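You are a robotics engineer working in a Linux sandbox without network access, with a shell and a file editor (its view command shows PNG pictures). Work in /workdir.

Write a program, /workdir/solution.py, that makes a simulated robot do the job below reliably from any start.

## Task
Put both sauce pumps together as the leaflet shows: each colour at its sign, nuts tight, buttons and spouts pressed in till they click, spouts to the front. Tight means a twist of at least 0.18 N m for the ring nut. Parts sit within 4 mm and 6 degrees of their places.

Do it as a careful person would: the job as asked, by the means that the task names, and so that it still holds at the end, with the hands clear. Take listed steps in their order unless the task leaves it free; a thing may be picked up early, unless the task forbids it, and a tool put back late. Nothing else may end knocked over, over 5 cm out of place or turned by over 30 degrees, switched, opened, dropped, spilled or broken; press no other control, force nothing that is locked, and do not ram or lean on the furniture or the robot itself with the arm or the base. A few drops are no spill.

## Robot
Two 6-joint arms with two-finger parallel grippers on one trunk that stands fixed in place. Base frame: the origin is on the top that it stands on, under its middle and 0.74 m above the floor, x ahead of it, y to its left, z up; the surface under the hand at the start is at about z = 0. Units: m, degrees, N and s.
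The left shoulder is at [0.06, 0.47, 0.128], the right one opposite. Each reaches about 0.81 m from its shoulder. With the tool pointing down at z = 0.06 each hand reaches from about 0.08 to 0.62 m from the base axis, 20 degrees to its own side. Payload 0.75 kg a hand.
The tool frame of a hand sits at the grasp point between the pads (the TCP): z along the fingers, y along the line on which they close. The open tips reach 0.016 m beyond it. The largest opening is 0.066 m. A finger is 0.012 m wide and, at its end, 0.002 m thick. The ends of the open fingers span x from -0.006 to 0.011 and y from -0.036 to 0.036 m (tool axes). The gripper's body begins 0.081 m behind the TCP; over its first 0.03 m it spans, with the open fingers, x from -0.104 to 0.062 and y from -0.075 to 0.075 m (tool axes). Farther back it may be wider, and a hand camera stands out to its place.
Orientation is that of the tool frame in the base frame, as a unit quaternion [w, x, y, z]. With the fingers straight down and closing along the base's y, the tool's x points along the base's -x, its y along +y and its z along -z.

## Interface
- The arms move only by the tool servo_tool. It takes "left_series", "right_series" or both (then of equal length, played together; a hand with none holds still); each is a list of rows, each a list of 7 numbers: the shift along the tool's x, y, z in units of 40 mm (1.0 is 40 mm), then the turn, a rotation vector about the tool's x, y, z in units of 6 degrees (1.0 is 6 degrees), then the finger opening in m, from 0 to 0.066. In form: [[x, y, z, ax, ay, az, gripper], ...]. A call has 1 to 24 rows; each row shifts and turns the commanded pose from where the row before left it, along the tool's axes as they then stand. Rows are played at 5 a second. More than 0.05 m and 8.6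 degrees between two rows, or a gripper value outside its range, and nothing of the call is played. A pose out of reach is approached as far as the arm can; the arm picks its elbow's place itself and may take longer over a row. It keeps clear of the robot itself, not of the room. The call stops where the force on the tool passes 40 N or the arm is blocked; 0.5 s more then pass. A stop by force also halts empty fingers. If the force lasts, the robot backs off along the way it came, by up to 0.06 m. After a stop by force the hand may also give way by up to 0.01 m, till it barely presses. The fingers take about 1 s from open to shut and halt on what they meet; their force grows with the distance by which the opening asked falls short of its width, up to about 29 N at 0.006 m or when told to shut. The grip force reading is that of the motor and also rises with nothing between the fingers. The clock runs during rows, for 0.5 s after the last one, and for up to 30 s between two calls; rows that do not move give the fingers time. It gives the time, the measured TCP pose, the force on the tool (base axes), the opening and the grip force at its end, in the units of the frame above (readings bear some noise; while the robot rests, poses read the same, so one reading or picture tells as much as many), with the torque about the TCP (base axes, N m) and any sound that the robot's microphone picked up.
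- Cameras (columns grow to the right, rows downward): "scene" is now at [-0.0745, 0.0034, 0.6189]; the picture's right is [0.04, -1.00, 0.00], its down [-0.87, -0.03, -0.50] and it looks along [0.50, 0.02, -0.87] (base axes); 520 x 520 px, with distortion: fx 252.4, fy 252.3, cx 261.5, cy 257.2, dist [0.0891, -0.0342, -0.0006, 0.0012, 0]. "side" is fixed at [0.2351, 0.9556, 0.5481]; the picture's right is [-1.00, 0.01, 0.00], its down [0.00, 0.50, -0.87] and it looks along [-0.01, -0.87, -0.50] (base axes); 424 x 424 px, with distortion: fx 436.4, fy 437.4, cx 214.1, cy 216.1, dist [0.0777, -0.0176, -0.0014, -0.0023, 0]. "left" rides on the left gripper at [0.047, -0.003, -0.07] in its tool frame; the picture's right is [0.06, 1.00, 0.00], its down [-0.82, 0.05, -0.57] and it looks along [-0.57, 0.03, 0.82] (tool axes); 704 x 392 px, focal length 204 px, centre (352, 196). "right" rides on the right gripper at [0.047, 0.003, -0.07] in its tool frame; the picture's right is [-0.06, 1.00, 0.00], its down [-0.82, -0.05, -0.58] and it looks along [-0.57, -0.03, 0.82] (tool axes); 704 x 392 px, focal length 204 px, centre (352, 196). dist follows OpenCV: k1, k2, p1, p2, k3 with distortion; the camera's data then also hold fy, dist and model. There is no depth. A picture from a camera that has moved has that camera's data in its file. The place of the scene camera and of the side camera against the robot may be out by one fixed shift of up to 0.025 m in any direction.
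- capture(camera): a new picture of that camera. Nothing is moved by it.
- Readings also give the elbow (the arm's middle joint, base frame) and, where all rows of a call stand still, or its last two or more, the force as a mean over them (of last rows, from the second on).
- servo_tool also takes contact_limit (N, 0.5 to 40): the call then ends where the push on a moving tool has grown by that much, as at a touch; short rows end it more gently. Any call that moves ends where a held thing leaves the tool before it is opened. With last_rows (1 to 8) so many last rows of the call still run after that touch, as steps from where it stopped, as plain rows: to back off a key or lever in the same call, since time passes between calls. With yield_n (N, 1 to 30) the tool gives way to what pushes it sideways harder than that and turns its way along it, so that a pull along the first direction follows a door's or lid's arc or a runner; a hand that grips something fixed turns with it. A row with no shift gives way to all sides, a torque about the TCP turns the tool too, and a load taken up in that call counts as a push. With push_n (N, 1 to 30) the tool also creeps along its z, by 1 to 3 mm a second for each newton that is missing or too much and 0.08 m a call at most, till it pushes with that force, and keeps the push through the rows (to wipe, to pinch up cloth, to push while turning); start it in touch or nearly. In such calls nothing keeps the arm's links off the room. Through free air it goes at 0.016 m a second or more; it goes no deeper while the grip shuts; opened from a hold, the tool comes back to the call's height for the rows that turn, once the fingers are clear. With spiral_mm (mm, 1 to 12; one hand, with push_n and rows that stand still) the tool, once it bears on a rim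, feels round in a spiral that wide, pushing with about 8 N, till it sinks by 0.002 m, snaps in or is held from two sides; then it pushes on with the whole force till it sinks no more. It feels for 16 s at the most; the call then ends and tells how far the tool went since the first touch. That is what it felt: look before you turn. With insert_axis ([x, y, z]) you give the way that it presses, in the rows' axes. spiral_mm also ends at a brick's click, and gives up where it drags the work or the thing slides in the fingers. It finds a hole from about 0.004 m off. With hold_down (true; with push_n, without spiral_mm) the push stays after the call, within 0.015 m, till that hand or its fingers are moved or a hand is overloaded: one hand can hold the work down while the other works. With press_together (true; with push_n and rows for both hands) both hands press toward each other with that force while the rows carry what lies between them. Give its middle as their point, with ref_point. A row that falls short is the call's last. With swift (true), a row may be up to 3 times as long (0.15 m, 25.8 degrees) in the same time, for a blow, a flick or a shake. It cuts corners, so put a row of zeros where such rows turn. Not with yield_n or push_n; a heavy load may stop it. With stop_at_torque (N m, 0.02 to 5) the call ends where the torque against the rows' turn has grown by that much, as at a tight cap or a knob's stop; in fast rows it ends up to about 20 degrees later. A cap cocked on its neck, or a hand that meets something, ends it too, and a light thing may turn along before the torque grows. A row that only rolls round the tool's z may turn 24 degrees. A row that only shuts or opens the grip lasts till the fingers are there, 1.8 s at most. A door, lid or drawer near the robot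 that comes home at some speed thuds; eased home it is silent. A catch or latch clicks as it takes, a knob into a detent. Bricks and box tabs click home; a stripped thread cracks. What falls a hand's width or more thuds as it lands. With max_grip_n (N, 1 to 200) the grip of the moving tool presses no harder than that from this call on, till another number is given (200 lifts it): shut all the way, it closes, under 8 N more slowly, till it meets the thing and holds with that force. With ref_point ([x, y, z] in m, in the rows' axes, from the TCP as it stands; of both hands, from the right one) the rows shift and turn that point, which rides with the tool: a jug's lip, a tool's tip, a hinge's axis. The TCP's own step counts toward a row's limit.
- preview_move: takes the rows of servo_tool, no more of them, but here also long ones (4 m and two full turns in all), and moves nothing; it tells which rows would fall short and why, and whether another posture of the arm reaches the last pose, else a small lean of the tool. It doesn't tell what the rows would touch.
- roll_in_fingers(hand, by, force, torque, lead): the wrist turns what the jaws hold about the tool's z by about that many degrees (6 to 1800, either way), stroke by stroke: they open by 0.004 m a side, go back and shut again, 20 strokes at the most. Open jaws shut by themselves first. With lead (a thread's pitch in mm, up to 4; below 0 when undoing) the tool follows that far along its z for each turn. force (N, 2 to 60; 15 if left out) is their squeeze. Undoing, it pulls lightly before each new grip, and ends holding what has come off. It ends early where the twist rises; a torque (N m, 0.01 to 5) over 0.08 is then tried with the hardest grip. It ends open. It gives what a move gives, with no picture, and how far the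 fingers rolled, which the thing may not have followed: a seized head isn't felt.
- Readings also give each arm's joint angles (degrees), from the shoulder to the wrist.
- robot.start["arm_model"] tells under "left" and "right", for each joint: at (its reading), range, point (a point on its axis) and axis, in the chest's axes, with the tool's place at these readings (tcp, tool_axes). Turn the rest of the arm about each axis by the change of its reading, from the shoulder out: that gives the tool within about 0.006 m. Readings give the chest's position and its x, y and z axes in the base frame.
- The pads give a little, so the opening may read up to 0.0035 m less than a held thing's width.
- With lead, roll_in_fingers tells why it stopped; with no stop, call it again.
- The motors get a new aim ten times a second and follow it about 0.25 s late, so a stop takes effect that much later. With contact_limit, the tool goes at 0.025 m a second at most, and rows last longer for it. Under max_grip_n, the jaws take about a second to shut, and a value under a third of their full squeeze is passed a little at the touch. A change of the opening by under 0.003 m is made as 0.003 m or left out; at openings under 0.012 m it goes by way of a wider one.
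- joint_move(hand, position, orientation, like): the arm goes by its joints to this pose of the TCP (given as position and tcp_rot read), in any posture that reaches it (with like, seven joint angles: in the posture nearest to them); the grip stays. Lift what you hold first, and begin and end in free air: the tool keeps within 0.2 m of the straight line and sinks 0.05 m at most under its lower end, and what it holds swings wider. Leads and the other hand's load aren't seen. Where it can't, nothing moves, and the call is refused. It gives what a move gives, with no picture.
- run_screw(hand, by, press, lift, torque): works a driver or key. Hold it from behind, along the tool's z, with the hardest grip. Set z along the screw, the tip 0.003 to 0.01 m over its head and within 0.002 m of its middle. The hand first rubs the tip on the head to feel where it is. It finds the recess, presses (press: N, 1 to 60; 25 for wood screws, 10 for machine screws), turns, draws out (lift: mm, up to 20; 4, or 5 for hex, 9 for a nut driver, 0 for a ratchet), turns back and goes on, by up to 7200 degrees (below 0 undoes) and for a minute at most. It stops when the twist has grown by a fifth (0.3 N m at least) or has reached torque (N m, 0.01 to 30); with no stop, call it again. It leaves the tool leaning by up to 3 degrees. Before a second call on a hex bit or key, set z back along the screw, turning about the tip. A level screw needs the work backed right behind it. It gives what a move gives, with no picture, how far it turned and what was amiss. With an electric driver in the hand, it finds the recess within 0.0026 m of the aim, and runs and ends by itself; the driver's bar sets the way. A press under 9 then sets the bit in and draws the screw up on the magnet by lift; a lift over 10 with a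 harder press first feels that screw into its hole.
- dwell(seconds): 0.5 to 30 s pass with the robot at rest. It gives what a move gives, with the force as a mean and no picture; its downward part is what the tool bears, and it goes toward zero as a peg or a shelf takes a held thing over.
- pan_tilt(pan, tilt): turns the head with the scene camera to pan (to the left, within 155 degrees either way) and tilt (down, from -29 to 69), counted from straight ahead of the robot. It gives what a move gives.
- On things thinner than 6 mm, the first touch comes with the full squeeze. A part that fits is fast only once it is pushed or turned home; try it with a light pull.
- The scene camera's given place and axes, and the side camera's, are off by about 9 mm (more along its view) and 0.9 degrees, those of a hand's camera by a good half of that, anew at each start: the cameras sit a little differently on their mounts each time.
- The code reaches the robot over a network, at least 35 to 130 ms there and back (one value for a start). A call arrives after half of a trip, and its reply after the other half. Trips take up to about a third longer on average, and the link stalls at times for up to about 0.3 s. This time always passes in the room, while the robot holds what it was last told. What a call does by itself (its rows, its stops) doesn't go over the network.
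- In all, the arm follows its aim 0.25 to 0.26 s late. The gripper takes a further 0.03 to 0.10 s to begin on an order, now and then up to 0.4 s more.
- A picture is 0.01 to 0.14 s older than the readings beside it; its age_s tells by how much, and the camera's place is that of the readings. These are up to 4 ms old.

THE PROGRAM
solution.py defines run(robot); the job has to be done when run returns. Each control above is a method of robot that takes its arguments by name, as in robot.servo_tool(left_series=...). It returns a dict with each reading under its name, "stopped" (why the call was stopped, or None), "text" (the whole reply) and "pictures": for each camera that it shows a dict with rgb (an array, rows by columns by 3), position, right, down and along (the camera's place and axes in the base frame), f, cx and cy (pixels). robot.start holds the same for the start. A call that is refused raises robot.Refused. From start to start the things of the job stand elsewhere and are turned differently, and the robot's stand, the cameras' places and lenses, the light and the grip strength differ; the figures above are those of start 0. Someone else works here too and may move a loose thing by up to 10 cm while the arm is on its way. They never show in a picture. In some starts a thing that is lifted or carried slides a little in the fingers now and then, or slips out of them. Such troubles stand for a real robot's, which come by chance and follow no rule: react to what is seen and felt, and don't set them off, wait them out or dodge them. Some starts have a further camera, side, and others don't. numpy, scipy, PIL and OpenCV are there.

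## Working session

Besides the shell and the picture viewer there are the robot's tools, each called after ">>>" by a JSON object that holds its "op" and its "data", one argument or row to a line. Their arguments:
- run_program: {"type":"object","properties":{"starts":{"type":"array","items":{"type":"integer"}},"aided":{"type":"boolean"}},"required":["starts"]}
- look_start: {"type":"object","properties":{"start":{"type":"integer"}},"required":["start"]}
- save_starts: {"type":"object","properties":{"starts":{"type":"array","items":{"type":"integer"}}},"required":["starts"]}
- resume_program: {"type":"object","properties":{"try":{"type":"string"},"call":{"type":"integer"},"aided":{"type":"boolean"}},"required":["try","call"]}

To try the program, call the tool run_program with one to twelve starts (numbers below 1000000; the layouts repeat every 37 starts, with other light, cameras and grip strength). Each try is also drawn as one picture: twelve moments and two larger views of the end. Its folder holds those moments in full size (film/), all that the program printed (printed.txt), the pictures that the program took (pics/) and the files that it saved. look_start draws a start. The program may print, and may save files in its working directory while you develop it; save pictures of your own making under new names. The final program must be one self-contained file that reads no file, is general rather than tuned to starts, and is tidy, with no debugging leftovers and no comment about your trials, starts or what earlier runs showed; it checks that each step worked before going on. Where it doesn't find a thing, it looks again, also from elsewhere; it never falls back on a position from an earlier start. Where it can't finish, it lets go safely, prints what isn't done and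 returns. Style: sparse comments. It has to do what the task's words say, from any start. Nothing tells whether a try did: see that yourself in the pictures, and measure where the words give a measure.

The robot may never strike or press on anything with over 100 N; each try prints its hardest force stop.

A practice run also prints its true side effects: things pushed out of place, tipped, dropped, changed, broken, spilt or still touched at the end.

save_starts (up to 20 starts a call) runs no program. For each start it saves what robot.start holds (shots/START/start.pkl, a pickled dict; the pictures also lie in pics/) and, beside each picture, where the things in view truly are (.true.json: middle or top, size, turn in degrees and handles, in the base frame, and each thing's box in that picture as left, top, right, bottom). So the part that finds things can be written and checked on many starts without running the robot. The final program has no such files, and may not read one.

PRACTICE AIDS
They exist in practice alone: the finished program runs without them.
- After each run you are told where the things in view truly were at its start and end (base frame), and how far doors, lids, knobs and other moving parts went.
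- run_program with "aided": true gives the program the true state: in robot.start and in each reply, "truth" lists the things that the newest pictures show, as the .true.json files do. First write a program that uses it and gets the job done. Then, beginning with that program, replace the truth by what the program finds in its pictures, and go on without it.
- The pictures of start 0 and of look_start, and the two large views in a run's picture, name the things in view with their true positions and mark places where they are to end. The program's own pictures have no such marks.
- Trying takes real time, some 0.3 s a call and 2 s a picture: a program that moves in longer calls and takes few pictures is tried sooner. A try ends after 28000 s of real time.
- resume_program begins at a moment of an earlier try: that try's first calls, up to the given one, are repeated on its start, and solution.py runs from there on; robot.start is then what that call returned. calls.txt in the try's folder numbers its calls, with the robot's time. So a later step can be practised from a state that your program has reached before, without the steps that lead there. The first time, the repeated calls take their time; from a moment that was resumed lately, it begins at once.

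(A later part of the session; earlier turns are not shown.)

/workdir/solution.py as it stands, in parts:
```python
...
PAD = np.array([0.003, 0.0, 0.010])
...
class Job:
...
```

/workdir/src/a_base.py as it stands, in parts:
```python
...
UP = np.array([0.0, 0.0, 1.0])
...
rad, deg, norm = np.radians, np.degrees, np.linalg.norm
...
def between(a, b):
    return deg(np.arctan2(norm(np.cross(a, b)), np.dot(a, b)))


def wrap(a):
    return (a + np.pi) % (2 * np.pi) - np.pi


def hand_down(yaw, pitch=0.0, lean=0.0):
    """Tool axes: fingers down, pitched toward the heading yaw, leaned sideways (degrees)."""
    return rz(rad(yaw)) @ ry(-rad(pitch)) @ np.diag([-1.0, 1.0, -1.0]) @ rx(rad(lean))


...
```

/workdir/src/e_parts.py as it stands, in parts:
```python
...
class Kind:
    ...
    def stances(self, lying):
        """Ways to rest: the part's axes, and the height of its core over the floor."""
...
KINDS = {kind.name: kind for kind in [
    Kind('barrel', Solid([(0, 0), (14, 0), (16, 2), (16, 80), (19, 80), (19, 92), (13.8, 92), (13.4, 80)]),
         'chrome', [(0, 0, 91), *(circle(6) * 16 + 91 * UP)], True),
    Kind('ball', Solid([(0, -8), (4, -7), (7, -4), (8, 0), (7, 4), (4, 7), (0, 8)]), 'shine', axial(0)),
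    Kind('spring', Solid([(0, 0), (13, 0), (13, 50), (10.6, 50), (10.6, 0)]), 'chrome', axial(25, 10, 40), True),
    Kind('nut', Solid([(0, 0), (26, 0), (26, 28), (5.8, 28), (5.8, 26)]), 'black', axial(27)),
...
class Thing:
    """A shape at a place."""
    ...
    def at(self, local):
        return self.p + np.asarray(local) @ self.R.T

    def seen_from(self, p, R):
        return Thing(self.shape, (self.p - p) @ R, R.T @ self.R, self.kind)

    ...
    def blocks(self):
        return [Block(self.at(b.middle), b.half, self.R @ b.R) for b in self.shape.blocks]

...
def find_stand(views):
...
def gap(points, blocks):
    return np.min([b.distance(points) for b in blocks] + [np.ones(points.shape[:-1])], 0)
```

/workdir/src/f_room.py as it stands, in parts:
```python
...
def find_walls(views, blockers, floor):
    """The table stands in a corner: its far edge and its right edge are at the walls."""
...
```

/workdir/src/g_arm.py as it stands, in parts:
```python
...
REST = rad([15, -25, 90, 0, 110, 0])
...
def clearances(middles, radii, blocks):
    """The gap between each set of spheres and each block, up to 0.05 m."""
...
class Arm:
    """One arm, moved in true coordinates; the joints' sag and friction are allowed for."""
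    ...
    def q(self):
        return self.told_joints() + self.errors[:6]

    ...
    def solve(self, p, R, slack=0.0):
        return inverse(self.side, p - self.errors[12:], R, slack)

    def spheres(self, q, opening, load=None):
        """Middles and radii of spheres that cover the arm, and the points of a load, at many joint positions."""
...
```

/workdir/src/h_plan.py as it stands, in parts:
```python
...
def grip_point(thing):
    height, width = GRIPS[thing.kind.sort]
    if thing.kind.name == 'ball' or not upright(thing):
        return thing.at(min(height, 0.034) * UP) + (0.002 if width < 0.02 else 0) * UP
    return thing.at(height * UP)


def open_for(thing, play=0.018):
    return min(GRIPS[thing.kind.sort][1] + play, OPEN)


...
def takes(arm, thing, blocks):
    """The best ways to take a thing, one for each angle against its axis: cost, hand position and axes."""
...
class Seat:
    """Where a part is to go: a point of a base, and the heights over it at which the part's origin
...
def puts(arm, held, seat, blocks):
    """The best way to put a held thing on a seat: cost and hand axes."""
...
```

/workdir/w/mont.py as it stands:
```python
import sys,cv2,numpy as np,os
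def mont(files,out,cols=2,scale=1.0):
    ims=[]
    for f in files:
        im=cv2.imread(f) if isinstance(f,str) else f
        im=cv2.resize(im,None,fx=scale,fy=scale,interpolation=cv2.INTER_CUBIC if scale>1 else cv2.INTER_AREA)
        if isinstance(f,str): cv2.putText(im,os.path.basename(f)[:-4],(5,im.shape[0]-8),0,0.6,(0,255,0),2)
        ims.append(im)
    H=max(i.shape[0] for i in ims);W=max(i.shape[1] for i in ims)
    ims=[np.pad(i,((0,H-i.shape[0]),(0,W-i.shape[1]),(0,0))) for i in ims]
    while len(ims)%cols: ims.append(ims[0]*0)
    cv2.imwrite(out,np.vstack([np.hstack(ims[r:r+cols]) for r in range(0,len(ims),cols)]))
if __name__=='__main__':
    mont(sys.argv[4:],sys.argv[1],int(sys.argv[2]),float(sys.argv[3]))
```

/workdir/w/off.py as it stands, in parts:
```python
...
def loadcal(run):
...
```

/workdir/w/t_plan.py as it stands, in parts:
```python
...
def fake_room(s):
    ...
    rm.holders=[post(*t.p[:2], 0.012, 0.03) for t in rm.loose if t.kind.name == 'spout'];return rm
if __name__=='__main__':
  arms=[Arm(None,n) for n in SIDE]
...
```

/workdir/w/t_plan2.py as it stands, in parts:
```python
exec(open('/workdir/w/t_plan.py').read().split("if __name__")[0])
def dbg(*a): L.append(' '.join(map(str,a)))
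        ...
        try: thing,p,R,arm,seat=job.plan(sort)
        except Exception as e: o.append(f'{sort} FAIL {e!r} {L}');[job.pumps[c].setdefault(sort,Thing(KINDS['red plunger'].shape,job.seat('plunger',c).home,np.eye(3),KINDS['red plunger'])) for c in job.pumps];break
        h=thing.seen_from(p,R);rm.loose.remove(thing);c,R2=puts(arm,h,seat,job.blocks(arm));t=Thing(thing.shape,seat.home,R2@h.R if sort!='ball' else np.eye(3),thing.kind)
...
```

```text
13 barL(8>7)1 barR(0>0)0 balL(-14>0)2 balR(0>0)1 sprL(8>8)1 sprR(0>0)1 pluR(8>8)0 pluL(0>0)0 nutL(-8>-7)1 nutR(0>0)0 butL(8>8)0 butR(0>0)0 spoR(0>0)1 spoL(0>0)1 14s
14 barL(8>8)1 barR(0>0)0 balR(0>0)1 balL(0>0)1 spring FAIL Trouble('no way to bring the spring') ['DETOUR? inf inf', 'STEP spring yellow inf [inf, inf, 0.5, 1.0]'] pluL(8>8)0 pluR(0>0)0 nutL(0>0)0 nutR(0>0)0 butR(14>14)1 butL(14>14)0 spoR(-8>-8)2 spoL(14>14)1 14s
15 barR(8>8)1 barL(8>7)1 balR(-8>0)2 balL(0>0)1 sprR(8>8)1 sprL(0>0)0 *plu_L(48>-50)4 pluR(8>8)0 pluL(0>0)0 nutR(8>8)0 nutL(0>0)0 butL(14>14)0 butR(0>0)0 spoR(-7>-8)3 spoL(0>0)1 21s
16 barL(8>7)1 barR(8>8)1 balL(8>0)2 ball FAIL ValueError('max() iterable argument is empty') [] sprL(8>8)1 sprR(0>0)0 pluL(8>8)0 pluR(0>0)0 nutR(0>0)0 nutL(0>0)0 butR(8>8)0 butL(8>7)0 spoL(14>14)1 spoR(-7>-7)1 13s
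17 barR(14>14)1 barL(0>0)0 balL(-14>0)2 balR(0>8)1 sprR(8>8)1 sprL(0>0)1 pluR(8>8)0 pluL(0>0)0 nutR(8>8)0 nutL(0>0)0 butR(14>14)0 butL(0>0)0 spoR(0>0)2 spoL(0>0)0 16s
18 barR(0>0)0 barL(0>0)0 balL(0>0)1 balR(-8>0)1 sprL(0>0)0 sprR(0>0)0 pluL(8>8)1 pluR(14>14)0 nutL(-8>-7)1 nutR(0>0)0 butL(0>0)0 butR(0>0)0 spoL(0>0)2 spoR(8>8)1 17s
19 barR(22>22)1 barL(0>0)0 balR(0>14)2 balL(-8>0)1 sprR(14>14)1 sprL(0>0)0 *plu_R(-41>57)2 pluL(8>8)0 pluL(7>7)0 nutR(14>14)1 nutL(0>0)0 butR(37>37)2 butL(0>0)0 spoR(0>0)1 spoL(0>0)1 24s
20 barR(8>8)1 barL(0>0)0 balL(-8>0)2 balR(0>0)1 sprR(-14>-14)2 sprL(0>0)1 pluR(8>8)0 pluL(0>0)0 nutL(-8>-8)1 nutR(0>0)0 butL(8>8)0 butR(7>8)0 spoR(14>14)2 spoL(0>0)1 16s
21 barL(22>22)1 barR(0>0)0 balR(-29>0)2 balR(0>0)1 sprL(14>14)1 sprR(0>0)0 pluL(44>44)3 pluR(8>8)0 nutL(14>14)1 nutR(0>0)0 butL(22>22)1 butR(0>0)0 *spoL(15>14)2 spoR(0>0)2 spoR(8>8)1 17s
22 barL(0>0)0 barR(0>0)0 balR(-8>0)1 balL(-8>0)1 sprR(0>0)0 sprL(0>0)0 pluR(8>8)0 pluL(0>0)0 nutL(0>0)0 nutR(0>0)0 butL(0>0)0 butR(0>0)0 spoL(-8>-8)2 spoR(8>8)1 18s
23 barL(0>0)0 barR(0>0)0 balR(-8>0)1 balL(0>0)1 sprL(0>0)0 sprR(0>0)0 pluL(0>0)0 pluR(0>0)0 nutR(0>0)0 nutL(0>0)0 butL(14>14)1 butR(0>0)0 spoR(-8>-8)2 spoL(0>0)1 16s
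24 barL(0>0)0 barR(0>0)0 balL(0>0)1 ball FAIL ValueError('max() iterable argument is empty') [] sprL(-14>-14)2 sprR(0>0)1 pluL(0>0)0 pluR(0>0)0 nutL(0>0)0 nutR(0>0)0 butL(22>22)1 butR(14>14)0 spoR(-8>-8)1 spoL(0>0)1 12s
25 barL(22>21)1 barR(0>0)0 ball FAIL Trouble('no way to bring the ball') ['STEP ball red inf [0.9, 0.9, inf, inf]'] sprL(14>14)1 sprR(0>0)0 pluL(44>44)3 pluR(0>0)0 nutL(14>14)1 nutR(0>0)0 butL(14>14)1 butR(-8>-8)0 *spoL(14>14)2 spout FAIL Trouble('no way to bring the spout') ['DETOUR? inf inf', 'STEP spout yellow inf [inf, inf, 0.9, 0.9]'] 17s
26 barL(8>8)1 barR(0>0)0 balL(-8>0)2 balR(-14>0)1 sprR(-14>-14)2 sprL(8>8)1 *plu_L(-5>-5)13 *plu_L(-5>-5)13 *plu_L(-5>-5)13 *plu_L(-5>-5)13 *plu_L(-5>-5)13 *plu_L(-5>-5)13 nut FAIL KeyError('plunger') [] button FAIL KeyError('plunger') [] spoR(0>0)2 spoL(15>14)1 17s
27 barR(29>29)2 barL(0>0)0 balR(0>22)2 balL(-8>0)1 sprR(22>22)2 sprL(0>0)0 pluR(22>22)1 pluL(0>0)0 nutL(14>14)1 nutL(-7>-8)1 butR(37>37)2 butL(-8>-7)0 spoR(-7>-8)1 spoL(8>8)1 21s
28 barL(0>0)0 barR(0>0)0 balR(-8>0)1 balL(0>0)1 sprL(-7>-7)1 sprR(0>0)0 *plu_R(-41>57)3 pluL(0>0)0 pluR(0>0)0 nutL(0>0)0 nutR(0>0)0 butL(14>14)1 butR(0>0)0 spoR(-8>-8)3 spoL(-8>-8)1 22s
29 barR(8>8)1 barL(0>0)0 balR(7>0)2 balL(0>0)1 sprR(8>7)1 sprL(0>0)0 pluL(-8>-8)0 pluR(8>8)0 nutR(0>0)0 nutL(0>0)0 butR(14>14)1 butL(0>0)0 spoR(-7>-7)1 spoL(0>0)0 18s
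30 barL(14>14)1 barR(0>0)0 balL(8>8)2 balR(0>0)1 sprL(8>7)1 sprR(0>0)1 *plu_R(-5>-5)13 *plu_R(-5>-5)13 *plu_R(-5>-5)13 *plu_R(-5>-4)13 *plu_R(-4>-4)13 *plu_R(-4>-4)13 nut FAIL KeyError('plunger') [] button FAIL KeyError('plunger') [] spoR(-8>-8)2 spoL(0>0)1 17s
31 barL(37>37)3 barR(0>0)0 balR(29>0)2 balR(-14>0)1 sprR(0>0)0 sprR(0>0)0 *plu_R(-5>-5)13 *plu_R(-5>-5)13 *plu_R(-5>-5)13 *plu_R(-5>-5)13 *plu_R(-5>-5)13 *plu_R(-5>-5)13 nut FAIL KeyError('plunger') [] button FAIL KeyError('plunger') [] spout FAIL Trouble('no way to bring the spout') ['DETOUR? inf inf', 'STEP spout red inf [2.7, 2.7, inf, inf]'] 19s
32 barL(8>8)1 barR(0>0)0 balR(-14>0)2 ball FAIL ValueError('max() iterable argument is empty') [] sprL(7>7)1 sprR(0>0)0 pluL(29>29)2 pluR(14>14)1 nutL(0>0)0 nutR(0>0)0 butL(7>7)0 butR(0>0)0 spoR(-8>-8)2 spoL(0>0)1 12s
33 barR(8>8)1 barL(0>0)0 balL(0>0)1 balR(0>0)1 sprR(0>0)1 sprL(0>0)0 pluL(14>14)0 pluR(0>0)0 nutL(0>0)0 nutR(0>0)0 butR(-8>-7)1 butL(0>0)0 spoR(0>0)2 spoL(7>7)1 17s
34 barR(22>22)2 barL(0>0)0 balR(0>14)2 balL(0>0)1 sprL(8>8)1 sprR(8>8)1 pluL(7>7)0 pluR(8>8)0 nutL(8>8)1 nutR(8>7)0 butR(14>14)1 butL(0>0)0 spoR(-7>-7)1 spoL(0>0)1 18s
35 barR(8>8)1 barL(0>0)0 balL(0>0)1 balR(-14>0)1 sprR(0>0)1 sprL(0>0)0 pluR(8>7)0 pluL(8>8)0 nutR(0>0)0 nutL(0>0)0 butR(8>8)0 butL(0>0)0 spoR(0>0)2 spoL(0>0)0 16s
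36 barL(8>7)1 barR(0>0)0 balR(-29>0)2 balL(0>0)1 sprL(8>8)1 sprR(0>0)0 pluL(0>0)0 pluR(0>0)0 nutL(0>0)0 nutR(0>0)0 butR(8>8)0 butL(0>0)0 spoR(-8>-8)2 spoL(8>8)1 15s
```

```bash
cd /workdir; cat > /tmp/t.py <<'X'
exec(open('/workdir/w/t_plan.py').read().split("if __name__")[0])
class RB: start=None
Arm.q=property(lambda s:REST)
job=Job(RB);job.room=rm=fake_room(0);rm.loose=[];rm.holders=[];rm.stand.p[:]=[2,0,0];arm=job.arms[0];B=job.blocks(arm)
for name in ('red plunger','spring'):
  K=KINDS[name]
  for xy in ((.3,.2),(.3,.35)):
    print(name,xy);sp=Seat(Thing(None,[*xy,0],np.eye(3)),0*UP,[0]*3)
    for R,h in K.stances(True)[::2]:
        t=Thing(K.shape,np.r_[xy,h]-R@K.core,R,K);W=takes(arm,t,B)
        rel=deg(wrap(np.arctan2(R[1,2],R[0,2])-np.arctan2(.47-xy[1],.06-xy[0])))
        print('  %4.0f'%rel,[('%d'%(between(w[2][:,2],-R[:,2])),'%d'%(between(w[2][:,2],-UP)*np.sign(-w[2][2,0])),'%.1f+%.1f'%(w[0],puts(arm,t.seen_from(*w[1:]),sp,B)[0])) for w in W if between(w[2][:,2],-R[:,2])<65][:4])
    break
for s,n in ((14,'spring'),(25,'ball'),(31,'spout'),(2,'spring')):
    job.room=rm=fake_room(s);print(s,rm.stand.p,deg(np.arctan2(rm.stand.R[1,0],rm.stand.R[0,0])))
    for t in rm.loose:
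        if t.kind.name==n: print('  ',n,t.p,t.R[:,2],t.R[:,0],[len(takes(a,t,job.blocks(a,t))) for a in job.arms],'near',[(u.kind.name,round(gap(t.at(t.shape.cloud),u.blocks).min(),3)) for u in rm.loose if u is not t and norm(u.p-t.p)<.09],gap(t.at(t.shape.cloud),rm.stand.blocks).min())
X
python3 /tmp/t.py
```

```text
red plunger (0.3, 0.2)
  -132 [('63', '-35', '0.9+1.4'), ('57', '-41', '1.1+1.2'), ('63', '35', '1.3+inf'), ('57', '41', '1.4+2.9')]
  -108 [('63', '-35', '0.9+1.4'), ('57', '-41', '1.1+1.2'), ('63', '35', '1.2+inf'), ('57', '41', '1.4+2.9')]
   -84 [('63', '-35', '1.0+1.4'), ('57', '-41', '1.1+1.2'), ('63', '35', '1.2+inf'), ('57', '41', '1.4+2.9')]
   -60 [('63', '-35', '1.0+1.4'), ('57', '-41', '1.1+1.2'), ('63', '35', '1.2+inf'), ('57', '41', '1.4+2.9')]
   -36 [('63', '-35', '1.0+1.4'), ('57', '-41', '1.2+1.2'), ('63', '35', '1.2+inf'), ('57', '41', '1.4+2.9')]
   -12 [('57', '-41', '2.1+1.2'), ('57', '41', '2.3+2.9'), ('50', '48', '2.8+0.8'), ('49', '-48', '3.1+0.9')]
    12 [('57', '-41', '2.0+1.2'), ('63', '-35', '2.1+1.4'), ('57', '41', '2.2+2.9'), ('50', '48', '2.6+0.8')]
    36 [('63', '-35', '1.0+1.4'), ('57', '-41', '1.2+1.2'), ('62', '35', '1.2+inf'), ('57', '41', '1.4+2.9')]
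    60 [('63', '-35', '1.0+1.4'), ('57', '-41', '1.1+1.2'), ('63', '35', '1.2+inf'), ('57', '41', '1.4+2.9')]
    84 [('63', '-35', '1.0+1.4'), ('57', '-41', '1.1+1.2'), ('63', '35', '1.2+inf'), ('57', '41', '1.4+2.9')]
   108 [('63', '-35', '0.9+1.4'), ('57', '-41', '1.1+1.2'), ('63', '35', '1.2+inf'), ('57', '41', '1.4+2.9')]
   132 [('63', '-35', '0.9+1.4'), ('57', '-41', '1.1+1.2'), ('63', '35', '1.3+inf'), ('57', '41', '1.4+2.9')]
   156 [('63', '-35', '1.0+1.4'), ('57', '-41', '1.2+1.2'), ('63', '35', '1.8+inf'), ('57', '41', '2.0+2.9')]
  -180 [('63', '-35', '1.0+1.4'), ('57', '-41', '1.3+1.2')]
  -156 [('63', '-35', '1.0+1.4'), ('57', '-41', '1.2+1.2'), ('63', '35', '1.8+inf'), ('57', '41', '2.0+2.9')]
spring (0.3, 0.2)
  -132 [('63', '-27', '0.6+1.4'), ('57', '-33', '0.7+1.2'), ('63', '27', '0.9+inf'), ('50', '-40', '0.9+0.9')]
  -108 [('63', '-27', '0.6+1.4'), ('57', '-32', '0.7+1.2'), ('63', '27', '0.8+inf'), ('50', '-40', '0.9+0.9')]
   -84 [('63', '-27', '0.6+1.4'), ('57', '-33', '0.8+1.2'), ('63', '27', '0.8+inf'), ('49', '-40', '0.9+0.9')]
   -60 [('63', '-27', '0.7+1.4'), ('63', '27', '0.8+inf'), ('57', '-32', '0.8+1.2'), ('50', '-40', '0.9+0.9')]
   -36 [('63', '-27', '0.7+1.4'), ('63', '27', '0.8+inf'), ('57', '-32', '0.8+1.2'), ('57', '32', '1.0+2.8')]
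   -12 [('63', '27', '1.1+inf'), ('63', '-27', '1.2+1.4'), ('44', '-46', '1.8+0.7'), ('50', '-40', '2.0+0.9')]
    12 [('63', '27', '1.1+inf'), ('63', '-27', '1.2+1.4'), ('44', '-46', '1.7+0.7'), ('50', '-40', '1.9+0.9')]
    36 [('63', '-27', '0.7+1.4'), ('63', '27', '0.8+inf'), ('57', '-33', '0.8+1.2'), ('57', '32', '1.0+2.8')]
    60 [('63', '-27', '0.7+1.4'), ('63', '27', '0.8+inf'), ('57', '-33', '0.8+1.2'), ('50', '-40', '0.9+0.9')]
    84 [('63', '-27', '0.6+1.4'), ('57', '-33', '0.8+1.2'), ('63', '27', '0.8+inf'), ('50', '-40', '0.9+0.9')]
   108 [('63', '-27', '0.6+1.4'), ('57', '-33', '0.7+1.2'), ('63', '27', '0.8+inf'), ('50', '-40', '0.9+0.9')]
   132 [('63', '-27', '0.6+1.4'), ('57', '-33', '0.7+1.2'), ('63', '27', '0.9+inf'), ('50', '-40', '0.9+0.9')]
   156 [('63', '-27', '0.6+1.4'), ('57', '-32', '0.7+1.2'), ('50', '-40', '0.9+0.9'), ('44', '-46', '1.2+0.7')]
  -180 [('63', '-27', '0.6+1.4'), ('57', '-33', '0.7+1.2'), ('50', '-40', '1.0+0.9'), ('44', '-46', '1.3+0.7')]
  -156 [('63', '-27', '0.6+1.4'), ('57', '-33', '0.7+1.2'), ('49', '-40', '0.9+0.9'), ('43', '-46', '1.2+0.7')]
14 [ 0.3  -0.03  0.13] 47.0
   spring [0.17 0.35 0.01] [0.17 0.98 0.  ] [ 0.  0. -1.] [0, 0] near [] 0.2709752768088377
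   spring [ 0.35 -0.23  0.01] [0. 0. 1.] [1. 0. 0.] [0, 17] near [('barrel', np.float64(0.027)), ('nut', np.float64(0.035))] 0.08797527634220999
25 [ 0.3  -0.11  0.13] -88.0
   ball [0.2  0.1  0.02] [0. 0. 1.] [1. 0. 0.] [16, 14] near [('red button', np.float64(0.054))] 0.07310826031021056
   ball [ 0.34 -0.24  0.01] [0. 0. 1.] [1. 0. 0.] [0, 0] near [] 0.0014838815006935624
31 [ 0.23 -0.14  0.13] -165.0
   spout [0.41 0.07 0.01] [0. 0. 1.] [-1. -0.  0.] [20, 5] near [] 0.10604793534693345
   spout [ 0.4  -0.53  0.01] [0. 0. 1.] [-1.   -0.03  0.  ] [0, 0] near [] 0.3311190160733823
2 [ 0.23 -0.05  0.13] 179.0
   spring [0.4  0.09 0.01] [-1. -0.  0.] [-0. -0. -1.] [2, 0] near [('spout', np.float64(0.063))] 0.06551662441122687
   spring [ 0.3  -0.39  0.01] [0. 0. 1.] [1. 0. 0.] [0, 17] near [('ball', np.float64(0.066)), ('yellow button', np.float64(0.051))] 0.24711376959488052
```

```bash
cd /workdir; cat > /tmp/t.py <<'X'
exec(open('/workdir/w/t_plan.py').read().split("if __name__")[0])
class RB: start=None
Arm.q=property(lambda s:REST)
job=Job(RB)
def why(arm,t,yaws,pitches,B):
    for y in yaws:
      for pt in pitches:
        R=(np.eye(3) if t.kind.name=='ball' else t.R)@hand_down(y,pt);p=grip_point(t)-R@PAD;q=arm.solve(p,R,1)
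        if R[2,2]>-.5: continue
        g=clearances(*arm.spheres(q[None],open_for(t)),B)[0] if np.isfinite(q).all() else np.array([9])
        print('   ',y,pt,deg(q).round(0),'gap %.1f'%(g.min()*1000),B[g.argmin()].middle,B[g.argmin()].half)
job.room=rm=fake_room(14);t=[t for t in rm.loose if t.kind.name=='spring'][0];why(job.arms[0],t,(0,180),(-120,-90,-60,60,90,120),job.blocks(job.arms[0],t))
job.room=rm=fake_room(25);t=[t for t in rm.loose if t.kind.name=='ball'][1];print(t.p,rm.stand.p);why(job.arms[1],t,(90,-90),(-44,-30,30,44,57),job.blocks(job.arms[1],t))
for n in (31,14):
    D,V=loadcal(f'009_start{n}');st=find_stand(V);print(n,[ (b.middle+[-2,2,0]) for b in find_walls(V,[st],st.p[2]-.1257)][:2])
X
python3 /tmp/t.py; python3 w/mont.py w/a.png 3 1 shots/25/pics/000_scene.png shots/14/pics/000_scene.png shots/16/pics/000_scene.png
```

```text
    0 60 [ -8. -19. 162.  36.  54.  46.] gap -26.0 [0.06 0.47 0.08] [0.07 0.08]
    0 90 [ 35. -25. 158.   0.  48. 115.] gap -9.2 [0.06 0.47 0.08] [0.07 0.08]
    0 120 [ 61.  -6. 148. -20.  64. 155.] gap 2.0 [0.06 0.47 0.02] [0.12 0.02]
    180 -120 [ 62.  -4. 147. -20.  63. -25.] gap 2.1 [0.06 0.47 0.02] [0.12 0.02]
    180 -90 [ 37. -25. 157.  -0.  48. -63.] gap -5.5 [0.06 0.47 0.08] [0.07 0.08]
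    180 -60 [  -6.  -20.  162.   37.   54. -132.] gap -25.6 [0.06 0.47 0.08] [0.07 0.08]
[ 0.34 -0.24  0.01] [ 0.3  -0.11  0.13]
    90 -44 [ 54.  36.  90. -24.  92. -29.] gap -73.9 [ 0.3  -0.11  0.06] [0.13 0.07 0.06]
    90 -30 [ 51.  28.  98. -19.  79. -32.] gap -74.7 [ 0.3  -0.11  0.06] [0.13 0.07 0.06]
    90 30 [  24.    8.  130.   47.   39. -102.] gap 0.9 [ 0.3  -0.11  0.06] [0.13 0.07 0.06]
    90 44 [  17.   12.  134.   70.   45. -130.] gap -9.0 [ 0.38 -0.36  0.09] [0.02 0.01]
    90 57 [  11.   18.  136.   83.   56. -148.] gap -15.8 [ 0.38 -0.36  0.09] [0.02 0.01]
    -90 -44 [ 16.  12. 134.  70.  45.  49.] gap -29.8 [ 0.35 -0.41  0.03] [0.01 0.03]
    -90 -30 [ 24.   9. 130.  47.  38.  76.] gap -5.8 [ 0.35 -0.41  0.03] [0.01 0.03]
    -90 30 [ 50.  27.  99. -19.  79. 148.] gap -59.8 [ 0.3  -0.11  0.06] [0.13 0.07 0.06]
    -90 44 [ 53.  35.  91. -24.  92. 151.] gap -69.8 [ 0.3  -0.11  0.06] [0.13 0.07 0.06]
    -90 57 [ 56.  43.  84. -29. 103. 152.] gap -75.8 [ 0.3  -0.11  0.06] [0.13 0.07 0.06]
31 [array([0.73, 2.  , 0.  ]), array([-2.  , -0.78,  0.  ])]
14 [array([0.73, 2.  , 0.  ]), array([-2.  , -0.67,  0.  ])]
```

View /workdir/w/a.png

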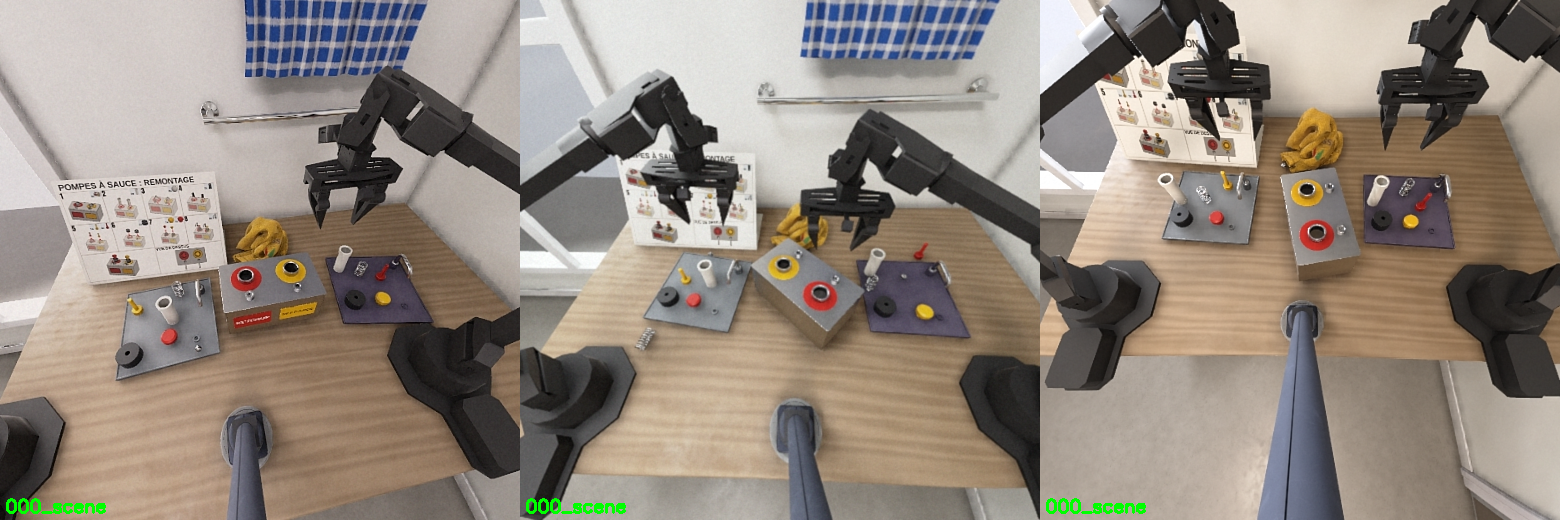

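```bash
cd /workdir; wc -l src/*; ls w runs | head -150
```

```text
  107 src/a_base.py
  183 src/c_calib.py
  393 src/e_parts.py
  118 src/f_room.py
  276 src/g_arm.py
  107 src/h_plan.py
  377 src/i_job.py
 1561 total
runs:
002_start1
004_start0
005_start0
005_start1
006_start0
007_start0
007_start28
008_start0
009_start14
009_start15
009_start19
009_start2
009_start21
009_start26
009_start29
009_start31
009_start34
009_start4
009_start5
009_start8
010_start0
010_start5
011_start5
012_start5
013_start5
014_start5
015_start5
016_start5
017_start5
018_start5
019_start5
020_start5

w:
a.png
b.png
b0.pkl
b1.pkl
ba.py
ba2.py
build.sh
c.png
cover.py
d_arm_old.py
dev.py
e_1.py
e_2.py
e_3.py
e_ctl.py
e_geo.py
e_survey.py
fit1.py
kin.py
mont.py
o0.txt
o1.txt
off.py
ov.py
ov0.png
ov1.png
ov2.png
ov3.png
sh.sh
t1.py
t2.py
t3.py
t_ball.py
t_ball2.py
t_cal.py
t_find.py
t_hone.py
t_plan.py
t_plan2.py
t_room.py
t_survey.py
tab.py
```

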